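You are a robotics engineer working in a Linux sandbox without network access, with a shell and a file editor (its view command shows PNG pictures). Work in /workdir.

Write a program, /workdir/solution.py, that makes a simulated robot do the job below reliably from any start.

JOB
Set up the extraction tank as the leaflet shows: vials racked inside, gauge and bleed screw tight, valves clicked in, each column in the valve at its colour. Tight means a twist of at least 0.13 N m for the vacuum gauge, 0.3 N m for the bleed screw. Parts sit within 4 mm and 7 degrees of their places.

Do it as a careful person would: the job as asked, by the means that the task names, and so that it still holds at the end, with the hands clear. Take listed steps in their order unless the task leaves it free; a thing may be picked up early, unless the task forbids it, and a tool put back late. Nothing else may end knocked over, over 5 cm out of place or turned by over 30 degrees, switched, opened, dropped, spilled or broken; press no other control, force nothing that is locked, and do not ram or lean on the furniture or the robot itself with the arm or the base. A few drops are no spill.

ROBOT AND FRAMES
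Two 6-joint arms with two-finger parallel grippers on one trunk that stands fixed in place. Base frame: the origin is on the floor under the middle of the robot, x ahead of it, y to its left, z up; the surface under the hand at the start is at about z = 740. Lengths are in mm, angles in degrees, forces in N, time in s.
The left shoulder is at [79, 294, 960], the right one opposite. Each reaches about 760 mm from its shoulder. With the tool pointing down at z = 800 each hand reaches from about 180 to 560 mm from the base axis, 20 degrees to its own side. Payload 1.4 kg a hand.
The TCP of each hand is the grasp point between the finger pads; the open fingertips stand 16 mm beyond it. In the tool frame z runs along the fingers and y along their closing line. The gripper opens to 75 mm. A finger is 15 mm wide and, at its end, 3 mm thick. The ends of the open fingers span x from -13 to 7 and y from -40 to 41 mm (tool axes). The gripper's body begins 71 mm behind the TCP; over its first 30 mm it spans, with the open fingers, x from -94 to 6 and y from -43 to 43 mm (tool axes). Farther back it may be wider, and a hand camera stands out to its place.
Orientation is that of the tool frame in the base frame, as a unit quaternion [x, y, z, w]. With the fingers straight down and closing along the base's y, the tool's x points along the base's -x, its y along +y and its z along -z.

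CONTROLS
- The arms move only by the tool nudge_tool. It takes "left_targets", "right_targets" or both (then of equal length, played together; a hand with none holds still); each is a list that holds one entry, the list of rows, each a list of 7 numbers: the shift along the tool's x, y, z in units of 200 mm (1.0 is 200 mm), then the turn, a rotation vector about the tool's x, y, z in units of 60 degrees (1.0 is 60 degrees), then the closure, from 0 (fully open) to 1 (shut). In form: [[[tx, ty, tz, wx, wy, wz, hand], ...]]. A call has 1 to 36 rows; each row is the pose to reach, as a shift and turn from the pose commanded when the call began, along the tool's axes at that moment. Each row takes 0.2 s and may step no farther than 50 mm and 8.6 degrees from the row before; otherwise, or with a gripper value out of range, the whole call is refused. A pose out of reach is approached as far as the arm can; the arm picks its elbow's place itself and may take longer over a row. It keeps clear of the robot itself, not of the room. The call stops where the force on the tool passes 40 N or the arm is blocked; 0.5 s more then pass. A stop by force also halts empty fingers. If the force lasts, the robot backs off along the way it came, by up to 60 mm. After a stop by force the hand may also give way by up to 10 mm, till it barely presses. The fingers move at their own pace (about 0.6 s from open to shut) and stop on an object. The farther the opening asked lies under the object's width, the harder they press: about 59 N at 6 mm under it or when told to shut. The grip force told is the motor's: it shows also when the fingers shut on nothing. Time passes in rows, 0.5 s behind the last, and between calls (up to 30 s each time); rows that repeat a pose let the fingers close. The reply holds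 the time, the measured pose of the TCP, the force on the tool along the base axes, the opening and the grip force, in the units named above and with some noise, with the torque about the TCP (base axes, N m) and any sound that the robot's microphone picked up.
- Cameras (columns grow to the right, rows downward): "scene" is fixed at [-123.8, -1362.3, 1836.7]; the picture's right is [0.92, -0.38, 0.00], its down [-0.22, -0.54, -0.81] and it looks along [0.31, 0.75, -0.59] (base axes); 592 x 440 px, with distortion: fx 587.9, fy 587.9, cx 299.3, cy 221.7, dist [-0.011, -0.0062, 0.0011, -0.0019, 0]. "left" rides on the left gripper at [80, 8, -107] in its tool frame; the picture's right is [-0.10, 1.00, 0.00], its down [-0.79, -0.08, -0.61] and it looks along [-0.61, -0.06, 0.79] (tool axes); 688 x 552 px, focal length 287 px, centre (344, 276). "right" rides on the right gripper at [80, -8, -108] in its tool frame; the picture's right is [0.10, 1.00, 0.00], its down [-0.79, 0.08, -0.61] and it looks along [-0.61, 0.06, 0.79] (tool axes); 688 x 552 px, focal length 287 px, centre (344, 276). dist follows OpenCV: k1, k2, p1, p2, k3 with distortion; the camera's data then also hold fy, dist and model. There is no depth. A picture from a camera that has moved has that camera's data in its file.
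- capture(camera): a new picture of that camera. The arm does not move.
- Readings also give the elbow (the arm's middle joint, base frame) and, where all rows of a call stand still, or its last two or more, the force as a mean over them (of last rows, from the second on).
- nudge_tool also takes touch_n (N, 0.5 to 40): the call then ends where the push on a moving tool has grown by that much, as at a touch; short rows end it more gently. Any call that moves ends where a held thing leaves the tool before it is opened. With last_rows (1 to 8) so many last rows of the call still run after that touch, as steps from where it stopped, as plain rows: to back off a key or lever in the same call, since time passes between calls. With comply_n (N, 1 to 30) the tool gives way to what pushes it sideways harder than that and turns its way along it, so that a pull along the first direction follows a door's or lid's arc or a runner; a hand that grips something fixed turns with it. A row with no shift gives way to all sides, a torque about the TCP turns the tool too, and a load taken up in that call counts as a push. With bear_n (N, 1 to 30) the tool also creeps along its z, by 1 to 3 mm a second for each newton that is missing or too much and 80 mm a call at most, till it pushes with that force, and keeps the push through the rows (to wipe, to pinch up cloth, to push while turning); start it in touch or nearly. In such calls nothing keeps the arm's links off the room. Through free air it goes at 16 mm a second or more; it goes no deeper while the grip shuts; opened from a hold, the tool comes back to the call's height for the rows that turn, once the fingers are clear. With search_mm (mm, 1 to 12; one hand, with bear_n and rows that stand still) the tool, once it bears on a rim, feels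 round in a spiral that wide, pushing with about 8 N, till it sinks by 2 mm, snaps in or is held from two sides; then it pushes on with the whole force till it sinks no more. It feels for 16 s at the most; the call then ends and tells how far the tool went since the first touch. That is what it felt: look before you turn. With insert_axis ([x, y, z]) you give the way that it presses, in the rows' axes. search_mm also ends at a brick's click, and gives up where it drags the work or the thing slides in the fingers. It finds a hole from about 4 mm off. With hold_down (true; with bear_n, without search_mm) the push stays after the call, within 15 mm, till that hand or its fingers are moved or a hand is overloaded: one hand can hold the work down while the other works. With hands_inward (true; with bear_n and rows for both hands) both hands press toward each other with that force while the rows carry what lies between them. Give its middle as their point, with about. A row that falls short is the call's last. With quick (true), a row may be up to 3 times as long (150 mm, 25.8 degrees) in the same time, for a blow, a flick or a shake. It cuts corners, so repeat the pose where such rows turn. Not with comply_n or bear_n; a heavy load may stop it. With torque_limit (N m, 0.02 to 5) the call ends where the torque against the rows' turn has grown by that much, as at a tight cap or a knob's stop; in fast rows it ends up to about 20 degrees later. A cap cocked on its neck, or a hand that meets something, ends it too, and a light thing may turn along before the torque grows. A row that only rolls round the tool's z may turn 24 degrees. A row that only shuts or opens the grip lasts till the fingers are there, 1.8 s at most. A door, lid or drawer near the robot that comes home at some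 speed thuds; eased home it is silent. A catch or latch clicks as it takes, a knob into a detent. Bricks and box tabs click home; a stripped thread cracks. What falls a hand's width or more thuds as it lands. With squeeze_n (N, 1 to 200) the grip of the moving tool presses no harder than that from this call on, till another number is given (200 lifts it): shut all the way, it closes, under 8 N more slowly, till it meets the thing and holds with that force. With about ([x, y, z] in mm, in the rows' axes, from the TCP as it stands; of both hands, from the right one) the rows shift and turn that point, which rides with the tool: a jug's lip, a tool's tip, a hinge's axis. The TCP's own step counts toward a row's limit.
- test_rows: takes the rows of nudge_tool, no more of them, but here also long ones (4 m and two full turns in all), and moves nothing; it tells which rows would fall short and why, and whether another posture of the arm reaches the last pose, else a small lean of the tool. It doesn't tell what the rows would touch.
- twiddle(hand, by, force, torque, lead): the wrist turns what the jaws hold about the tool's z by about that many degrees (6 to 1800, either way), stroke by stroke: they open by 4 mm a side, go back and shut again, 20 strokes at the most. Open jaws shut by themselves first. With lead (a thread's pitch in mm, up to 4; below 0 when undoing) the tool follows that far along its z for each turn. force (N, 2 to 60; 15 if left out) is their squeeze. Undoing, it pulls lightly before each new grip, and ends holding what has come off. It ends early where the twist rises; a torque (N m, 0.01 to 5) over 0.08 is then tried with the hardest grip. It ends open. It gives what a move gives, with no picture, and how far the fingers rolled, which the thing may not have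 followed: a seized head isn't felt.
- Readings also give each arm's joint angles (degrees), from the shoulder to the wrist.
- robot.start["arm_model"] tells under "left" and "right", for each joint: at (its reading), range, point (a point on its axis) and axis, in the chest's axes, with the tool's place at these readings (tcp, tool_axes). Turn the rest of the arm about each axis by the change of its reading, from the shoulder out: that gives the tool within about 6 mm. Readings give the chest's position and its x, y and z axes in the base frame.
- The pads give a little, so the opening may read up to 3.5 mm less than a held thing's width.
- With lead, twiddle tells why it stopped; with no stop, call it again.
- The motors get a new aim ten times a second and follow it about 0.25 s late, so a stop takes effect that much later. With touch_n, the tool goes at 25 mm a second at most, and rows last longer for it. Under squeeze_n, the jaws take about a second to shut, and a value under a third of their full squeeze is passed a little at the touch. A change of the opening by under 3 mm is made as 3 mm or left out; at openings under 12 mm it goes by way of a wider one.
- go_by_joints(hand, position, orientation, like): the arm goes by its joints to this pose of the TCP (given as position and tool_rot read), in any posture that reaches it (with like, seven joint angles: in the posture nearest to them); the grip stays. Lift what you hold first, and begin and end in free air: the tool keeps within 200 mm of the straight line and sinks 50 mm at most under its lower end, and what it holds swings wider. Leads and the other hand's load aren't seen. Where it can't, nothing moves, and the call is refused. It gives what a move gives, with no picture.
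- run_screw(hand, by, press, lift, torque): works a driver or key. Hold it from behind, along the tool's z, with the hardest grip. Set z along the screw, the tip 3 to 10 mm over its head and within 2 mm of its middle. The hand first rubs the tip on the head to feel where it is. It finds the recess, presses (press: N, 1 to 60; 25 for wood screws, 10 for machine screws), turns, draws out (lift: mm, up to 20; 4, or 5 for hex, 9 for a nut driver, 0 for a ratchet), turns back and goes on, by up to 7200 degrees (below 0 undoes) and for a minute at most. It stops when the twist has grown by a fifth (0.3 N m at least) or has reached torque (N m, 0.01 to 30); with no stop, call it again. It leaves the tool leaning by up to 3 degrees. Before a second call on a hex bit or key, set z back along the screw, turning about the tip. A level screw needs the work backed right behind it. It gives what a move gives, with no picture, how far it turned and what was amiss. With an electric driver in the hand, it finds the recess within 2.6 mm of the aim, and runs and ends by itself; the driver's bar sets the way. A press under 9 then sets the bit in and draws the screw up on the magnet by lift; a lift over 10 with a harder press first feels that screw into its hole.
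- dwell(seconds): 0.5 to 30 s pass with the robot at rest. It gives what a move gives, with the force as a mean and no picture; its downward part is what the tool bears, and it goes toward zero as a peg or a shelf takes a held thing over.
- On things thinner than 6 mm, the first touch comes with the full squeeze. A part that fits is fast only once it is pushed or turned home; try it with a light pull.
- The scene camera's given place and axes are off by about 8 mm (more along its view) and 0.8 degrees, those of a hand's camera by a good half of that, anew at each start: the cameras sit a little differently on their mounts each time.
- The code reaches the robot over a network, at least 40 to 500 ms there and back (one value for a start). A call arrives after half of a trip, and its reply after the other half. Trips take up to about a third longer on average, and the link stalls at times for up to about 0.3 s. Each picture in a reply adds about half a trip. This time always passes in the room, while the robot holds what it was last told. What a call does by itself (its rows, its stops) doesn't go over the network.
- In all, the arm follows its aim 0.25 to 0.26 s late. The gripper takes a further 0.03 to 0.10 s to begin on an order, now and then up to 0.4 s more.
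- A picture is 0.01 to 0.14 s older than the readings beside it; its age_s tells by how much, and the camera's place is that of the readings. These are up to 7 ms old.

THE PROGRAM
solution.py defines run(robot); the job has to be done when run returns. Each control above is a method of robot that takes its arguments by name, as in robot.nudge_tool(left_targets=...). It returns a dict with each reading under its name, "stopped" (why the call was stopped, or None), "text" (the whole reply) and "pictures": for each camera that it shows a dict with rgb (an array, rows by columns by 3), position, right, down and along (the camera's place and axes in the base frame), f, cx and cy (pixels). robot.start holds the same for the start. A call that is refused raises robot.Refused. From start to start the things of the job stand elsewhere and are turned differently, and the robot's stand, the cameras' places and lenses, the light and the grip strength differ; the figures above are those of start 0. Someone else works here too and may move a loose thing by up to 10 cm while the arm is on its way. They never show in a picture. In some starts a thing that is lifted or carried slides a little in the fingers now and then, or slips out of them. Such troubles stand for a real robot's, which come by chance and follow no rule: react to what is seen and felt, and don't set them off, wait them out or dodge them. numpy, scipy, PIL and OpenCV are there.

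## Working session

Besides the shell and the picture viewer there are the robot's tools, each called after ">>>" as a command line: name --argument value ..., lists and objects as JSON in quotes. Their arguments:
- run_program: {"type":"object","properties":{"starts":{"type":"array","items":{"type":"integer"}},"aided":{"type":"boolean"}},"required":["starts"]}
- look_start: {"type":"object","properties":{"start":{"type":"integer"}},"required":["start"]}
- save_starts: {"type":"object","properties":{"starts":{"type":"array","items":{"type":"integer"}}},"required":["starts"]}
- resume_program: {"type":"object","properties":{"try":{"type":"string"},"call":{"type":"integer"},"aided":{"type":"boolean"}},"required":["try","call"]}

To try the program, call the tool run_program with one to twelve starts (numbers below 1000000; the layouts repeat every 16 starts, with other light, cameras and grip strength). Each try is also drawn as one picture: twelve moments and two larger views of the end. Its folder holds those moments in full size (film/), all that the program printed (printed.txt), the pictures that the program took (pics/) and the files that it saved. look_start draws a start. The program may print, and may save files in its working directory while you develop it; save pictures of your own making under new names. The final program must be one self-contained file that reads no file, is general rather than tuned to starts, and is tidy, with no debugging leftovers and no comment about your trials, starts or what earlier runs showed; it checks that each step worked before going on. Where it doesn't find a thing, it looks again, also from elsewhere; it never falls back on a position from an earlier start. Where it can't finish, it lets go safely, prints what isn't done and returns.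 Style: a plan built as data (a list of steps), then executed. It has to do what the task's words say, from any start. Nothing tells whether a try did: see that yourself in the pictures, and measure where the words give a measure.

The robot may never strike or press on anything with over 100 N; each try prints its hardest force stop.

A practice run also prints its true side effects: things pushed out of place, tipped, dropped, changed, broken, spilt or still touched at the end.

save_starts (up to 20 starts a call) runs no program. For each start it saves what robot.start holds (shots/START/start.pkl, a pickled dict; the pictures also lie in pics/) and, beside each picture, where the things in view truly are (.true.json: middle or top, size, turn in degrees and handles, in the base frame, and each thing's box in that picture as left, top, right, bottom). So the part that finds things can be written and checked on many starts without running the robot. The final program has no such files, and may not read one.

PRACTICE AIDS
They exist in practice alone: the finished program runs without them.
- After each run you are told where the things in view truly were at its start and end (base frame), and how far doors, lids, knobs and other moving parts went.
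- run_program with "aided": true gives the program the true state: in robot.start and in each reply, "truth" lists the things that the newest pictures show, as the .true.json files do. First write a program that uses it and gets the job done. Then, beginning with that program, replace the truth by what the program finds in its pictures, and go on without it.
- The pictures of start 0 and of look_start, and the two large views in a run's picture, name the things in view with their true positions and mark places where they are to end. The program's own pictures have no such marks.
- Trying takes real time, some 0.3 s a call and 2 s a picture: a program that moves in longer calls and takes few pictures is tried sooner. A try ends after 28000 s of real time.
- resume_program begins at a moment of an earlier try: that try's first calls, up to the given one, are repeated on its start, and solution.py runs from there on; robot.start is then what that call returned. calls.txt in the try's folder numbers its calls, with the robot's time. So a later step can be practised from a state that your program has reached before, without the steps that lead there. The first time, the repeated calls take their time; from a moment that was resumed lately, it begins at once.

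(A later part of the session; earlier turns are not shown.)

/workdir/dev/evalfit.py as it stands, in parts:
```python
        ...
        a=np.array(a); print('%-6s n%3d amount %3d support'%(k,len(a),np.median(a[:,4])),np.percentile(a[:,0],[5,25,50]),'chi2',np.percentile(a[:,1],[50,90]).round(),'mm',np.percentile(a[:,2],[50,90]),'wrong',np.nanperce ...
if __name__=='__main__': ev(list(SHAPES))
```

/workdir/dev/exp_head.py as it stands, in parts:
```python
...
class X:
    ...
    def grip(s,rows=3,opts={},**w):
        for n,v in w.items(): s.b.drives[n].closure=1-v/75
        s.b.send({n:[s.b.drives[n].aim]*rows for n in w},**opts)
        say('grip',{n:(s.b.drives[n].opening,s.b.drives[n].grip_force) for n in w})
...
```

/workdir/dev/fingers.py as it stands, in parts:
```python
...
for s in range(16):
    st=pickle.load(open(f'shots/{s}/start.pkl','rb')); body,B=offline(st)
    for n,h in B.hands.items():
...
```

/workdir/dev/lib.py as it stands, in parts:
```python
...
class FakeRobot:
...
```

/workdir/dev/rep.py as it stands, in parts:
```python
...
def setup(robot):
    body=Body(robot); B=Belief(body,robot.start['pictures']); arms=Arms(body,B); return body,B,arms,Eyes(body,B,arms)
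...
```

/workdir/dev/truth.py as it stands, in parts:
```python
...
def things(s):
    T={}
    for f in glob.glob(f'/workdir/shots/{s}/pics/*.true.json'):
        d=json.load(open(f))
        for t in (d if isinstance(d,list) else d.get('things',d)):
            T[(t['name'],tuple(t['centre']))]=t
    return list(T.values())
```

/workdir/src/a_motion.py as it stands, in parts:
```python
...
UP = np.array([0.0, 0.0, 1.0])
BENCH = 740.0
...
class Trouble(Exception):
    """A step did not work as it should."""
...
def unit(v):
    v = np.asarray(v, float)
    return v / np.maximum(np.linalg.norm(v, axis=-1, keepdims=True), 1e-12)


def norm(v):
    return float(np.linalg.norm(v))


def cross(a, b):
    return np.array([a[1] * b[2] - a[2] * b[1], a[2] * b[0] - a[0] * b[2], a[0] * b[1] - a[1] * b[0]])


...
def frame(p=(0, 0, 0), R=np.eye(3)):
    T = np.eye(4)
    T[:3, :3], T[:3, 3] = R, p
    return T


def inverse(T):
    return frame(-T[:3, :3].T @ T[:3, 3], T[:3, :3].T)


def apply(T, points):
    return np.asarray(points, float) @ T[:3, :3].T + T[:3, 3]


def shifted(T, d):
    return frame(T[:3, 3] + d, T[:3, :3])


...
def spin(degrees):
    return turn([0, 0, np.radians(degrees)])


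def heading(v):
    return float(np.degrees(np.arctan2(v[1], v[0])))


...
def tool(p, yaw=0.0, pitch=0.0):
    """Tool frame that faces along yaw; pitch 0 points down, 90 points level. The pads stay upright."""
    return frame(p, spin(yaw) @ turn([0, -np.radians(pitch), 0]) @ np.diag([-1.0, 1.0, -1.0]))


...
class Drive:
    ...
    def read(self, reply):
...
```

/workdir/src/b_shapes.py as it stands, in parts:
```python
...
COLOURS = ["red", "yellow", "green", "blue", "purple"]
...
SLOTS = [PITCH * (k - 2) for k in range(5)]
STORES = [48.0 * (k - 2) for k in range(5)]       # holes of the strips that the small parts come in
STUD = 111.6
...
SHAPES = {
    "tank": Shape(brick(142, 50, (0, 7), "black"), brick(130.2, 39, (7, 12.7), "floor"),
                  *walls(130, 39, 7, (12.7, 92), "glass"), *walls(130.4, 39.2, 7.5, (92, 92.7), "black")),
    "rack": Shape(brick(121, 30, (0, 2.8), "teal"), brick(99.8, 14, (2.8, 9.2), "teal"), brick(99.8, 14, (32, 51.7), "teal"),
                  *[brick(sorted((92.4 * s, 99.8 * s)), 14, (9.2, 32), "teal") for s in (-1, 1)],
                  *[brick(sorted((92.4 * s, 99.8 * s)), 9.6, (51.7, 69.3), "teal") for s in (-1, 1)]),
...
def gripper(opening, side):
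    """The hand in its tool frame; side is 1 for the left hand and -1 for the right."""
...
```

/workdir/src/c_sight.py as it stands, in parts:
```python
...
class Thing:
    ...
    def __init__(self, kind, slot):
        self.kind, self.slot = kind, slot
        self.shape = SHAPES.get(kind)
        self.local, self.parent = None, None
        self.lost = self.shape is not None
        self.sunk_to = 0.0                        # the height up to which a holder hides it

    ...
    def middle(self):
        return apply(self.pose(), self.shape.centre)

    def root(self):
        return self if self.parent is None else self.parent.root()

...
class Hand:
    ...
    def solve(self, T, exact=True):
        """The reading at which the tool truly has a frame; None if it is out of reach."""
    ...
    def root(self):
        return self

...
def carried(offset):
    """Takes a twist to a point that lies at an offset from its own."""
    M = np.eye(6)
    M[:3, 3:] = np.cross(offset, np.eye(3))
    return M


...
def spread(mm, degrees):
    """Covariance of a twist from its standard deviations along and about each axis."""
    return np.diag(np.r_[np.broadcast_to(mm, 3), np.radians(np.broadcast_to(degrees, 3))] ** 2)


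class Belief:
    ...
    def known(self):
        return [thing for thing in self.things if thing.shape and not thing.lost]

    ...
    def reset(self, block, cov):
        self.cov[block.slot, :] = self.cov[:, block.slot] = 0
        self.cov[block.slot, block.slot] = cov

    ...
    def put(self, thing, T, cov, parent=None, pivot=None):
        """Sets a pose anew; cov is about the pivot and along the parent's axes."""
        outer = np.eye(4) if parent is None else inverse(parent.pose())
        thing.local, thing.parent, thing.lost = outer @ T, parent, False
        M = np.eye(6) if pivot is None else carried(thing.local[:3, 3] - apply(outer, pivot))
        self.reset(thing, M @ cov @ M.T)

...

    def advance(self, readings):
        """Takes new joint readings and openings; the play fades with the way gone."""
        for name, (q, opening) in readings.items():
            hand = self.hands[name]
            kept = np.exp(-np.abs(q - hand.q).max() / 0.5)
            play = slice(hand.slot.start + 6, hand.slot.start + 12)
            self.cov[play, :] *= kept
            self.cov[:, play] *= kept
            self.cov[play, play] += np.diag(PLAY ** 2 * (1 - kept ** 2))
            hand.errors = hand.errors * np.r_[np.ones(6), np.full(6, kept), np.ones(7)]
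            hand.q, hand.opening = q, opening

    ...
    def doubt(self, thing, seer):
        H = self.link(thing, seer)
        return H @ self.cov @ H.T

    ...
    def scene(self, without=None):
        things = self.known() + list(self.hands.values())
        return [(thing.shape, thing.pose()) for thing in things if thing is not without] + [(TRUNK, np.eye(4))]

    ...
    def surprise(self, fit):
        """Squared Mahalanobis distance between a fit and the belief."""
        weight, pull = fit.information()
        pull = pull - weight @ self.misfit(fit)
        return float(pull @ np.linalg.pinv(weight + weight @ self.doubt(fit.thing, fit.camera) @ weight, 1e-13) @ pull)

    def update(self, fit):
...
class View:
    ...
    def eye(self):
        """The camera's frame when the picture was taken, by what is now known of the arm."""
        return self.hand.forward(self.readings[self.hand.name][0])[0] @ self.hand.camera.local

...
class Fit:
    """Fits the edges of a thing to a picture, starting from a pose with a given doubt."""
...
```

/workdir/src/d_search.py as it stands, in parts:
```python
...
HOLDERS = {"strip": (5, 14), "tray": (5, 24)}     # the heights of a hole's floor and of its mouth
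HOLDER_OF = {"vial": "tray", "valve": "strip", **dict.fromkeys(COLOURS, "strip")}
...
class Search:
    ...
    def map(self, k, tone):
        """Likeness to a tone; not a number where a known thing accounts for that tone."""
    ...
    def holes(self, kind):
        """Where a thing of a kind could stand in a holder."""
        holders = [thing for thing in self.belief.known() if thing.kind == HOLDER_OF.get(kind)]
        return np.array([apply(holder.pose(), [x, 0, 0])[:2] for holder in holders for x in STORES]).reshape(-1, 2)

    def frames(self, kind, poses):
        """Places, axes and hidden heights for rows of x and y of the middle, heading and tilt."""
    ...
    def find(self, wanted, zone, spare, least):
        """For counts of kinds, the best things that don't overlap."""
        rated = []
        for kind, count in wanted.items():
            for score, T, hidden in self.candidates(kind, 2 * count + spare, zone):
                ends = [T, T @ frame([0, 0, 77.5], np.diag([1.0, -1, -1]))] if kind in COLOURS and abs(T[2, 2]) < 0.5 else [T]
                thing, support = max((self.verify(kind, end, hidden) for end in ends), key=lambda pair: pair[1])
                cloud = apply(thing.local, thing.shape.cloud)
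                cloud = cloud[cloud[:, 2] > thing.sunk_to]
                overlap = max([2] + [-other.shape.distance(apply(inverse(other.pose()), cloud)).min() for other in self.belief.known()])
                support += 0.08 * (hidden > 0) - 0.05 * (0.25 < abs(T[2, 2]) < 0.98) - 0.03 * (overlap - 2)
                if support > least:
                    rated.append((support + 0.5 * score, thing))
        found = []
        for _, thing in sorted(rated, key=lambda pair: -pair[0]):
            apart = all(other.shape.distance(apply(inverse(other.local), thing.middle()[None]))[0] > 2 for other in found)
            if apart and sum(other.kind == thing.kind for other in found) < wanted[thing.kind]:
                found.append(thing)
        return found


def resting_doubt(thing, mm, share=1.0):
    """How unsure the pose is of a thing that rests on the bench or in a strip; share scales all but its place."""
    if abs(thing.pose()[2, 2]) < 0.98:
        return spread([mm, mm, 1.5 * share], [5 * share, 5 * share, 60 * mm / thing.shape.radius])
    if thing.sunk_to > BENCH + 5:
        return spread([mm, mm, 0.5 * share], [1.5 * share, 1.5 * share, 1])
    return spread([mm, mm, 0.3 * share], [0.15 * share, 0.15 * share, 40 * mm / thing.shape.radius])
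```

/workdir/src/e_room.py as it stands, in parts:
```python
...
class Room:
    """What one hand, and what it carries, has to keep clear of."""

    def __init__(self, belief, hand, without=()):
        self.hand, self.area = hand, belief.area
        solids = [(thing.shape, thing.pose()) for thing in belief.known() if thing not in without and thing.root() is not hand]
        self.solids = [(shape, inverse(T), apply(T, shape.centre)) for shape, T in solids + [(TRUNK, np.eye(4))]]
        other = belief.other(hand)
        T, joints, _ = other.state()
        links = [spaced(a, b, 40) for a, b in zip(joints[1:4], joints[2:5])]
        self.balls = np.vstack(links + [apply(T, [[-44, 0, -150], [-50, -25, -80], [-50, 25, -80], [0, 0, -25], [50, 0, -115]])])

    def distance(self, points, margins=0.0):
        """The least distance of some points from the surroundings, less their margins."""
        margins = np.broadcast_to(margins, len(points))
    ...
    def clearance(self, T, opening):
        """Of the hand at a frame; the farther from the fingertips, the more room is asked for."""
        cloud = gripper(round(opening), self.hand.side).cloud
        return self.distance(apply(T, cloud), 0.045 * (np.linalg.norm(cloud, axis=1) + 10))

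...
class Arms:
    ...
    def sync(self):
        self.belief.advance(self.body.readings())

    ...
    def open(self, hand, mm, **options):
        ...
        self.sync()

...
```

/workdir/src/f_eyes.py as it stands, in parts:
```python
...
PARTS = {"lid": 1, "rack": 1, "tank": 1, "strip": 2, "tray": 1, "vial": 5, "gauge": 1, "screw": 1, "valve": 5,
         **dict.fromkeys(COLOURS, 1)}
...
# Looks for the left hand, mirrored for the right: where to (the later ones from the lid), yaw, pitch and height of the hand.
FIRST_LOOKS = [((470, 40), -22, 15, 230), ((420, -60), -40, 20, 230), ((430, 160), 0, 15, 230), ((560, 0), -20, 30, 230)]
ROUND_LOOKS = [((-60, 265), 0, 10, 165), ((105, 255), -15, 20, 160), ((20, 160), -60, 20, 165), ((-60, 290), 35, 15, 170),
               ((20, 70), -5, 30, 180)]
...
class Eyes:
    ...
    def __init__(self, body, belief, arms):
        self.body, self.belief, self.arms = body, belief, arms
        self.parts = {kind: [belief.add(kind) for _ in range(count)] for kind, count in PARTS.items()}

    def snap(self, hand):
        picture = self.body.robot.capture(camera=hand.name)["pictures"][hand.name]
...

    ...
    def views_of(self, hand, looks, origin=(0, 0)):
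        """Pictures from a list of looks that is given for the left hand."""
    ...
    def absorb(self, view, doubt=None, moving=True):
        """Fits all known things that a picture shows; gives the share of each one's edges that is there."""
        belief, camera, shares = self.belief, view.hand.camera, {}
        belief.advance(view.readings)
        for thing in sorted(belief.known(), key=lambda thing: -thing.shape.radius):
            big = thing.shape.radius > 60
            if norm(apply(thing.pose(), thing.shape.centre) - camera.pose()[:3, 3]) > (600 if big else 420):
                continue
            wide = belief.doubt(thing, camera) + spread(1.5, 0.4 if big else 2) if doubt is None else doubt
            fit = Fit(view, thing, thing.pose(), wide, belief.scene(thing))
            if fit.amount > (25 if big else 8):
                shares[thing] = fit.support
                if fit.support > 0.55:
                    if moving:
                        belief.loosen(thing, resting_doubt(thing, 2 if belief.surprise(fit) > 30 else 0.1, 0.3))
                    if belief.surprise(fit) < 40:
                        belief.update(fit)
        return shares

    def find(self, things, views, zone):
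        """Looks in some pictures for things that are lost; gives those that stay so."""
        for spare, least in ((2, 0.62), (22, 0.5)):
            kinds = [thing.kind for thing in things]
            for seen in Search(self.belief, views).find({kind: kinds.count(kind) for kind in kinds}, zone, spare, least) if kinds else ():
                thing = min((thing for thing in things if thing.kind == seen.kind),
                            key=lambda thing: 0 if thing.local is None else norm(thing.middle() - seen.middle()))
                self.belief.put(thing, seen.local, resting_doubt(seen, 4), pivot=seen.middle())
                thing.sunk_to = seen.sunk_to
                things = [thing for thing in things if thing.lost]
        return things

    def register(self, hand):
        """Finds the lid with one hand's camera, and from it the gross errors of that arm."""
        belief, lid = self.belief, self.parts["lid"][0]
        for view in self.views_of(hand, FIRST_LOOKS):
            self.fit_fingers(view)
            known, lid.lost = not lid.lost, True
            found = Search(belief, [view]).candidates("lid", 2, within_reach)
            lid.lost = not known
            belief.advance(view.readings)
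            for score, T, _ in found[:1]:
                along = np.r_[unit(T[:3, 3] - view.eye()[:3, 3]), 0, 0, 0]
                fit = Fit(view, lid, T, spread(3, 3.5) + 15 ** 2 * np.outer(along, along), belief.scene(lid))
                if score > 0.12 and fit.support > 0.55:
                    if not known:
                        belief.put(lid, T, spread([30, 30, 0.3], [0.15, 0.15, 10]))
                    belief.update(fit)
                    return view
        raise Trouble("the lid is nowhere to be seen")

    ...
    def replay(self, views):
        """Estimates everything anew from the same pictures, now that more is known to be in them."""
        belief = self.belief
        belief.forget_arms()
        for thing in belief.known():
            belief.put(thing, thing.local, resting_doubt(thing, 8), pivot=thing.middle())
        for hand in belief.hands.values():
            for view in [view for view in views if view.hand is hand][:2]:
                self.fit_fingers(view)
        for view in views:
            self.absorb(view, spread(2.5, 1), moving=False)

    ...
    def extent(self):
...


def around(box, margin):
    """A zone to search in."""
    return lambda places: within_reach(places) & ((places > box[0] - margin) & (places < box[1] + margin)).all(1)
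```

```bash
cd /workdir; export OPENBLAS_NUM_THREADS=1; python - <<'E'
p='src/d_search.py'; s=open(p).read()
s=s.replace("if support > least:","if support > least - 0.12 * (thing.shape.radius > 60):")
s=s.replace("other.shape.distance(apply(inverse(other.local), thing.middle()[None]))[0] > 2 for other in found)","other.shape.distance(apply(inverse(other.pose()), thing.middle()[None]))[0] > 1\n                        for other in found + self.belief.known() if other.kind not in (\"tank\", \"rack\"))")
open(p,'w').write(s)
p='src/f_eyes.py'; s=open(p).read()
a=s.index('FIRST_LOOKS ='); b=s.index('ROUND_LOOKS =')
s=s[:a]+'''FIRST_LOOKS = [((450, 50), -22, 8, 230), ((350, 60), -55, 0, 230), ((520, 40), -20, 25, 230), ((430, -60), -45, 10, 230),
               ((430, 200), 0, 10, 230)]
'''+s[b:]
s=s.replace("score > 0.12 and","score > 0.26 and")
a=s.index('            wide = belief.doubt(thing, camera)'); b=s.index('    def find(self, things')
s=s[:a]+'''            wide = belief.doubt(thing, camera) + spread(1.5, 0.4 if big else 2) if doubt is None else doubt
            fit = Fit(view, thing, thing.pose(), wide, belief.scene(thing))
            if thing is view.hand.held and (fit.support < 0.65 or belief.surprise(fit) > 20):
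                belief.loosen(thing, grip_doubt(5, 12), view.hand.pose()[:3, 3])
                fit = max(fit, Fit(view, thing, thing.pose(), wide + belief.doubt(thing, camera), belief.scene(thing)),
                          key=lambda fit: fit.support)
            if fit.amount > (25 if big else 8):
                shares[thing] = fit.support
                if fit.support > 0.55:
                    if moving and thing.parent is None:
                        belief.loosen(thing, resting_doubt(thing, 2 if belief.surprise(fit) > 30 else 0.1, 0.3), thing.middle())
                    if belief.surprise(fit) < 40:
                        belief.update(fit)
        return shares

    def look(self, hand):
        if hand.held:
            self.belief.loosen(hand.held, grip_doubt(0.6, 1.2), hand.pose()[:3, 3])
        self.view = self.snap(hand)
        return self.absorb(self.view)

    def relocate(self, thing, hand):
        """Looks for a thing that isn't where it was: first close by, then all over the bench."""
        belief, last = self.belief, thing.middle()
        thing.local, thing.parent, thing.lost = thing.pose(), None, True
        close = around([last[:2]] * 2, 130)
        views = [self.view] if self.view.hand is hand else []
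        bearing = hand.side * heading(last - hand.chain.points[0])
        nearby = [((0, 0), bearing + yaw, pitch, 150) for yaw, pitch in ((0, 10), (-55, 15), (55, 15))]
        for seer, looks, origin, zone in [(hand, nearby, last, close)] + [
                (seer, looks, self.parts["tank"][0].middle() * [0, 1, 0] + [belief.area[:, 0].mean(), 0, 0], around(belief.area, 100))
                for looks in (ROUND_LOOKS, EXTRA_LOOKS) for seer in (hand, belief.other(hand))]:
            for view in self.views_of(seer, looks, origin):
                self.absorb(view)
                views = views[-9:] + [view]
            if not self.find([thing], views, zone):
                for view in views:
                    self.absorb(view, moving=False)
                self.arms.sync()
                belief.area = np.array([np.minimum(belief.area[0], self.extent()[0]), np.maximum(belief.area[1], self.extent()[1])])
                return
        raise Trouble("the %s is nowhere to be seen" % thing.name)

'''+s[b:]
s=s.replace('''def around(box''','''def grip_doubt(mm, degrees):
    """A held thing slides between the pads and turns about their closing line."""
    return spread([mm, 0.05 * mm, mm], [0.12 * degrees, degrees, 0.12 * degrees])


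def around(box''')
s=s.replace('''in PARTS.items()}
''','''in PARTS.items()}
        self.view = None
''')
open(p,'w').write(s)
p='src/c_sight.py'; s=open(p).read()
a=s.index('        outer = np.eye(4) if parent is None'); b=s.index('    def advance(self')
s=s[:a]+'''        thing.local, thing.parent, thing.lost = T if parent is None else inverse(parent.pose()) @ T, parent, False
        self.reset(thing, 0.0)
        self.loosen(thing, cov, thing.middle() if pivot is None else pivot)

    def loosen(self, thing, cov, pivot):
        R = np.eye(3) if thing.parent is None else thing.parent.pose()[:3, :3]
        M = carried((thing.pose()[:3, 3] - pivot) @ R)
        self.cov[thing.slot, thing.slot] += M @ cov @ M.T

'''+s[b:]
s=s.replace('''        self.kind, self.slot = kind, slot
''','''        self.kind, self.slot = kind, slot
        self.name = kind + " column" * (kind in COLOURS)
''')
open(p,'w').write(s)
p='src/f_eyes.py'; s=open(p).read()
s=s.replace(", pivot=seen.middle()","").replace(", pivot=thing.middle()","")
open(p,'w').write(s)
E
cat > src/g_grips.py <<'E'

# ---------------------------------------------------------------- choosing grips

Grip = namedtuple("Grip", "frame width cost")     # the tool's frame within the thing's
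Stance = namedtuple("Stance", "cost frame opening")
Seat = namedtuple("Seat", "host frame depth")     # a place within a host (None: the bench), entered from so far above

TIPS, PADS = (1, 0, 11.5), (-1, 0, 7)             # points between the fingers that a thing's axis may pass through
ROUND_GRIPS = {"vial": [59, 45], "valve": [25.5], "gauge": [25], "screw": [20.5], **dict.fromkeys(COLOURS, [60, 45, 32])}
LONG_GRIPS = {"rack": (48, 28.0, PADS), "lid": (20.5, 30.2, TIPS)}


@lru_cache(maxsize=None)
def grips(kind):
    """The ways to hold a kind of thing."""
    shape, found = SHAPES[kind], []
    if kind in LONG_GRIPS:
        height, width, pinch = LONG_GRIPS[kind]
        return [Grip(tool([x, 0, height], yaw, pitch) @ frame(np.negative(pinch)), width, abs(x) / 12 + abs(pitch) / 25)
                for x in (-34, -17, 0, 17, 34) for yaw in (0, 180) for pitch in (-15, 0, 12, 24)]
    for rank, height in enumerate(ROUND_GRIPS[kind]):
        width = 2 * max(radius for _, _, radius, low, high in shape.rods if low <= height <= high)
        for pitch in (-135, -120, -105, -90, -75, -60, -45, -30, -15, 0, 15, 30, 45, 55, 65, 75, 82, 90, 105, 120, 135):
            for pinch in (PADS, TIPS):
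                T = tool([0, 0, height], 0, pitch) @ frame(np.negative(pinch))
                snag = -gripper(round(width), 1).distance(apply(inverse(T), shape.cloud)).min()
                if snag < 2.6:
                    found.append(Grip(T, width, abs(pitch - 15) / 40 + (pinch is TIPS) + 0.3 * rank + 1.5 * (snag > 1)))
    return found


def alike(thing, T):
    """Frames in which a thing would look the same as in a given one."""
    if thing.kind in LONG_GRIPS:
        return [T] if thing.kind == "lid" else [T, T @ frame(R=spin(180))]
    axis, height = T[:3, 2], ROUND_GRIPS[thing.kind][0]
    if abs(axis[2]) > 0.985:
        R = np.diag([1.0, np.sign(axis[2]), np.sign(axis[2])])
        return [frame(T[:3, 3] + height * (axis - R[:, 2]), spin(angle) @ R) for angle in range(0, 360, 15)]
    level = unit(cross(UP, axis))
    R = np.c_[cross(level, axis), level, axis]
    return [frame(T[:3, 3], R @ spin(angle)) for angle in (0, 180, 15, -15, 165, 195)]


class Stances:
    """Rates how a hand can come straight down onto a thing that has one of some frames."""

    def __init__(self, room, thing, frames, rise):
        self.room, self.hand, self.frames, self.rise = room, room.hand, frames, rise
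        self.widest = 2 * thing.shape.rods[:, 2].max() if thing.kind in ROUND_GRIPS else 0
        self.reached, self.rated = {}, {}

    def reachable(self, grip, near=None):
        """The tool frames in reach for a grip, each with what its posture costs."""
        if id(grip) not in self.reached:
            options = []
            for T in (T @ grip.frame for T in self.frames):
                low = self.hand.solve(T, False) if T[2, 2] < 0.1 else None
                high = None if low is None else self.hand.solve(shifted(T, self.rise * UP), False)
                leeway = 0 if high is None else min(self.hand.leeway(low), self.hand.leeway(high))
                if leeway > 1:
                    cost = max(0, 14 - leeway) / 5 + 6 * abs(T[2, 1]) + 0.25 * abs(low[5]) + 0.6 * abs(low[4] - np.pi / 2)
                    options.append((cost + (0 if near is None else 2 * np.abs(high - near).max()), T))
            self.reached[id(grip)] = sorted(options, key=lambda option: option[0])
        return self.reached[id(grip)]

    def bound(self, grip):
        return self.reachable(grip)[0][0] if self.reachable(grip) else np.inf

    def best(self, grip, near=None):
        if id(grip) not in self.rated:
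            best = Stance(np.inf, None, None)
            for cost, T in self.reachable(grip, near):
                for slack in (7, 4.5, 2.5):
                    opening = max(grip.width, self.widest - 1) + 2 * slack
                    total, least = cost + 0.5 * (7 - slack), 5.0
                    for z in (0, 10, 22, 36, self.rise):
                        if least > 0 and z <= self.rise and total + 0.6 * (5 - least) < best.cost:
                            least = min(least, self.room.clearance(shifted(T, z * UP), opening))
                    if least > 0 and total + 0.6 * (5 - least) < best.cost:
                        best = Stance(total + 0.6 * (5 - least), T, opening)
            self.rated[id(grip)] = best
        return self.rated[id(grip)]


def cheapest(options, limit=np.inf):
    """Of some (grip, stances at one end, stances at the other, ...), the one that costs least, with its cost."""
    best = limit, None
    bounds = [grip.cost + sum(end.bound(grip) for end in ends) for grip, *ends in options]
    for k in np.argsort(bounds):
        grip, *ends = options[k]
        cost = bounds[k]
        for end in ends:
            if cost < best[0]:
                cost += end.best(grip).cost - end.bound(grip)
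        if cost < best[0]:
            best = cost, options[k]
    return best


def seat_frame(seat):
    return seat.frame if seat.host is None else seat.host.pose() @ seat.frame


class Planner:
    """Chooses the hand and the grip for a transfer, and a stop on the way where one grip won't do."""

    def __init__(self, belief, thing):
        self.belief, self.thing = belief, thing
        self.rooms = [Room(belief, hand, [thing], alone=True) for hand in belief.hands.values()]
        self.source = self.stances(thing.pose(), lift_of(thing))

    def stances(self, T, rise):
        return [Stances(room, self.thing, alike(self.thing, T), rise) for room in self.rooms]

    def at(self, seat):
        return self.stances(seat_frame(seat), seat.depth + HOVER)

    def transfer(self, start, end, limit=np.inf):
        return cheapest([(grip, a, b) for a, b in zip(start, end) for grip in grips(self.thing.kind)], limit)

    def stops(self, keep_off):
        """Places to put the thing down: open spots of the bench, and empty holes."""
        belief, thing = self.belief, self.thing
        others = [other for other in belief.known() if other is not thing and other.root() not in belief.hands.values()]
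        (left, low), (right, high) = belief.area
        spots = np.array([[x, y, BENCH + 7] for x in np.arange(left + 22, right - 20, 12) for y in np.arange(low + 15, high - 10, 12)])
        free = np.min([other.shape.distance(apply(inverse(other.pose()), spots)) for other in others], 0)
        reach = np.min([np.abs(np.linalg.norm(spots[:, :2] - hand.chain.points[0, :2], axis=1) - 330) for hand in belief.hands.values()], 0)
        merit = np.where((free > 26) & ~keep_off(spots[:, :2]), np.minimum(free, 70) - 0.15 * reach, -np.inf)
        poses = [(0, 0)] if thing.kind in ("gauge", "screw") else [(yaw, 90) for yaw in range(0, 360, 45)]
        seats = []
        for _ in range(8):
            if np.isfinite(merit.max()):
                spot = spots[merit.argmax()]
                merit[np.linalg.norm(spots - spot, axis=1) < 110] = -np.inf
                for pose in poses:
                    R = Rotation.from_euler("ZY", pose, degrees=True).as_matrix()
                    place = np.r_[(spot - R @ thing.shape.centre)[:2], BENCH - (thing.shape.extremes @ R[2]).min()]
                    seats.append((2.0 * (thing.kind == "vial"), Seat(None, frame(place, R), 10)))
        for holder in (other for other in others if other.kind == HOLDER_OF.get(thing.kind)):
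            floor, mouth = HOLDERS[holder.kind]
            for x in STORES:
                top = apply(holder.pose(), [[x, 0, mouth + 10]])
                if all(other.shape.distance(apply(inverse(other.pose()), top))[0] > 12 for other in others + [thing] if other is not holder):
                    seats.append((2.0, Seat(holder, frame([x, 0, floor]), mouth - floor)))
        return seats

    def plan(self, seat, keep_off, aside=False):
        """The hand, the grip and the seat of the next transfer; with aside, one to a stop."""
        goal = self.at(seat)
        best, choice = (np.inf, None) if aside else self.transfer(self.source, goal)
        first = seat
        if best > 14:
            best -= 4
            for extra, stop in self.stops(keep_off):
                between = self.at(stop)
                cost, leg = self.transfer(self.source, between, best - extra)
                if leg:
                    onward, second = self.transfer(between, goal, best - extra - cost)
                    onward = onward if second else 30 if aside else np.inf
                    if extra + cost + onward < best:
                        best, choice, first = extra + cost + onward, leg, stop
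        if choice is None:
            raise Trouble("no hand can bring the %s to its place" % self.thing.name)
        self.cost = best
        return choice[1].hand, choice[0], first


HOVER = 14.0                                      # how far over its seat's mouth a thing is held for a last look


def lift_of(thing):
    return max(0.0, thing.sunk_to - thing.pose()[2, 3]) + 28
E
python - <<'E'
p='/workdir/src/a_motion.py'; s=open(p).read()
s="from collections import namedtuple\n"+s
open(p,'w').write(s)
p='/workdir/src/e_room.py'; s=open(p).read()
s=s.replace("without=()):","without=(), alone=False):")
s=s.replace('''[50, 0, -115]])])
''','''[50, 0, -115]])])
        if alone:
            self.balls = self.balls[:0]
''')
open(p,'w').write(s)
E
cat > dev/plan_test.py <<'E'
from rep import *
def load(s):
    st=pickle.load(open(f'shots/{s}/start.pkl','rb')); body,B,arms,eyes=setup(FakeRobot(st)); W=pickle.load(open(f'dev/world{s}.pkl','rb'))
    for t,(k,T,sunk,lost) in zip(B.things[2:],W['things']):
        if not lost: B.put(t,T,spread(1,1)); t.sunk_to=sunk
    for n,(e,c) in W['hands'].items(): B.hands[n].errors=e
    B.area=W['area']; return body,B,arms,eyes
def show(P,hand,grip,seat,final):
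    a=np.degrees(np.arctan2(grip.frame[0,2],-grip.frame[2,2])); return '%s%d/%.0f%s'%(hand.name[0],round(a),P.cost,'' if seat is final else '>hole' if seat.host else '>bench')
def do(B,t,seat):
    o=[]
    for k in range(3):
        t0=time.time(); P=Planner(B,t)
        try: h,g,first=P.plan(seat,lambda p:np.zeros(len(p),bool))
        except Trouble as e: o.append('FAIL'); first=seat; h=None
        if h: o.append(show(P,h,g,first,seat)+('(%.0fs)'%(time.time()-t0) if time.time()-t0>4 else ''))
        B.put(t,seat_frame(first),spread(1,1),first.host)
        if first is seat: break
    return ''.join(o)
if __name__=='__main__':
  for s in map(int,sys.argv[2:]):
    body,B,arms,eyes=load(s); p=eyes.parts; tank,rack,lid=p['tank'][0],p['rack'][0],p['lid'][0]
    P0=Planner(B,rack); tank.local=frame([min(float(sys.argv[1]),tank.local[0,3]),tank.local[1,3],740],spin(-90)); L=lid.local; lid.lost=True
    o=[do(B,rack,Seat(tank,frame([0,0,12.7]),80))]; lid.lost=False; lid.local=frame([tank.local[0,3]-100,tank.local[1,3],740],spin(-90))
    o+=['V']+[do(B,v,Seat(rack,frame([x,0,9.2]),71)) for v,x in zip(p['vial'],SLOTS)]
    o+=['L',do(B,lid,Seat(tank,frame([0,0,86.7]),6)),'G',do(B,p['gauge'][0],Seat(lid,frame([-STUD,0,26]),11)),do(B,p['screw'][0],Seat(lid,frame([STUD,0,26]),11))]
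    o+=['v']+[do(B,v,Seat(lid,frame([x,0,15.6]),10)) for v,x in zip(p['valve'],SLOTS) if not v.lost]
    o+=['C']+[do(B,p[c][0],Seat(lid,frame([x,0,37.6]),10)) for c,x in zip(COLOURS,SLOTS)]
    print(s,*o,flush=True)
E
time (python dev/plan_test.py 440 0 6 14 1 > v/o1 &  python dev/plan_test.py 440 15 4 9 > v/o2; wait); cat v/o1 v/o2 | cut -c1-400
```

```text
0 r12/6 V r15/0 r15/0 r15/0 r15/0 r15/0 L r0/1 G r15/0 r15/0 v l30/2 l30/1 r0/1 l90/5 l65/7 C r30/2 r55/2 r55/2 r55/3 r55/2
6 r12/6 V r15/0 r15/0 r15/0 r15/0 r15/0 L r0/0 G r15/0 r15/0 v r0/1 l-45/6 l90/5 FAIL l105/13>bench(7s)l90/5 C l55/2 r15/2 l45/3 r120/9>bench(20s)r75/3 r55/2
14 r-12/10 V r15/0 r15/0 r15/0 r15/0 r15/0 L r0/1 G r15/0 r15/0 v r55/2 FAIL l90/5 l-75/12>bench(7s)r55/5 FAIL C l30/2 r55/2 r55/3 r55/3 r55/2
1 r-12/7 V r30/1 r15/0 r15/0 r15/0 r45/2 L r0/1 G r15/0 r15/0 v r45/2 r105/12>bench(7s)r75/4 FAIL l90/6 r-90/12>bench(6s)r55/4 C l55/2 r15/2 r55/2 r55/2 r55/3
15 r-12/11 V r15/0 r15/0 r15/0 r15/0 r15/0 L r0/1 G r15/0 r15/0 v FAIL l-60/10 l30/2 FAIL l30/2 C l30/2 r55/2 l75/5 l45/3 r55/2
4 r-12/7 V r15/0 r15/0 r15/0 r15/0 r15/1 L r0/1 G r15/0 r15/0 v r0/1 FAIL r0/0 FAIL r-105/13>bench(9s)r55/4 C r30/2 r15/2 r55/3 r15/2 r15/2
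9 r-12/6 V r15/1 r15/0 r15/0 r15/0 r15/0 L r-12/1 G r30/0 r15/0 v r120/12>bench(8s)r75/4 FAIL l75/7 FAIL l90/8 C l15/2 r55/2 l30/2 r55/2 r55/2
real	2m7.711s
user	3m38.527s
sys	0m0.259s
```

```bash
cd /workdir; ls; wc -l src/*.py dev/*.py
```

```text
dev
pics
runs
shots
solution.py
src
src_ctx3
start0
v
   287 src/a_motion.py
   185 src/b_shapes.py
   459 src/c_sight.py
   222 src/d_search.py
   131 src/e_room.py
   185 src/f_eyes.py
   174 src/g_grips.py
    16 dev/ba.py
    76 dev/ba2.py
    46 dev/ba3.py
    42 dev/base0.py
    34 dev/base1.py
    34 dev/cal.py
    71 dev/dims.py
    58 dev/dims2.py
    21 dev/evalfit.py
    30 dev/exp6.py
    27 dev/exp8.py
    34 dev/exp_head.py
    20 dev/expcal.py
    64 dev/fingers.py
    34 dev/fitk.py
    13 dev/gt.py
    33 dev/gt7.py
    25 dev/head.py
    28 dev/kfit.py
    26 dev/kfit2.py
    43 dev/kin.py
    31 dev/lib.py
    38 dev/pick.py
    29 dev/plan_test.py
    14 dev/plot.py
    52 dev/rep.py
    15 dev/sheet.py
    43 dev/srch.py
    17 dev/stiff.py
    23 dev/sv.py
    20 dev/t.py
     8 dev/truth.py
    11 dev/zoom.py
  2719 total
```

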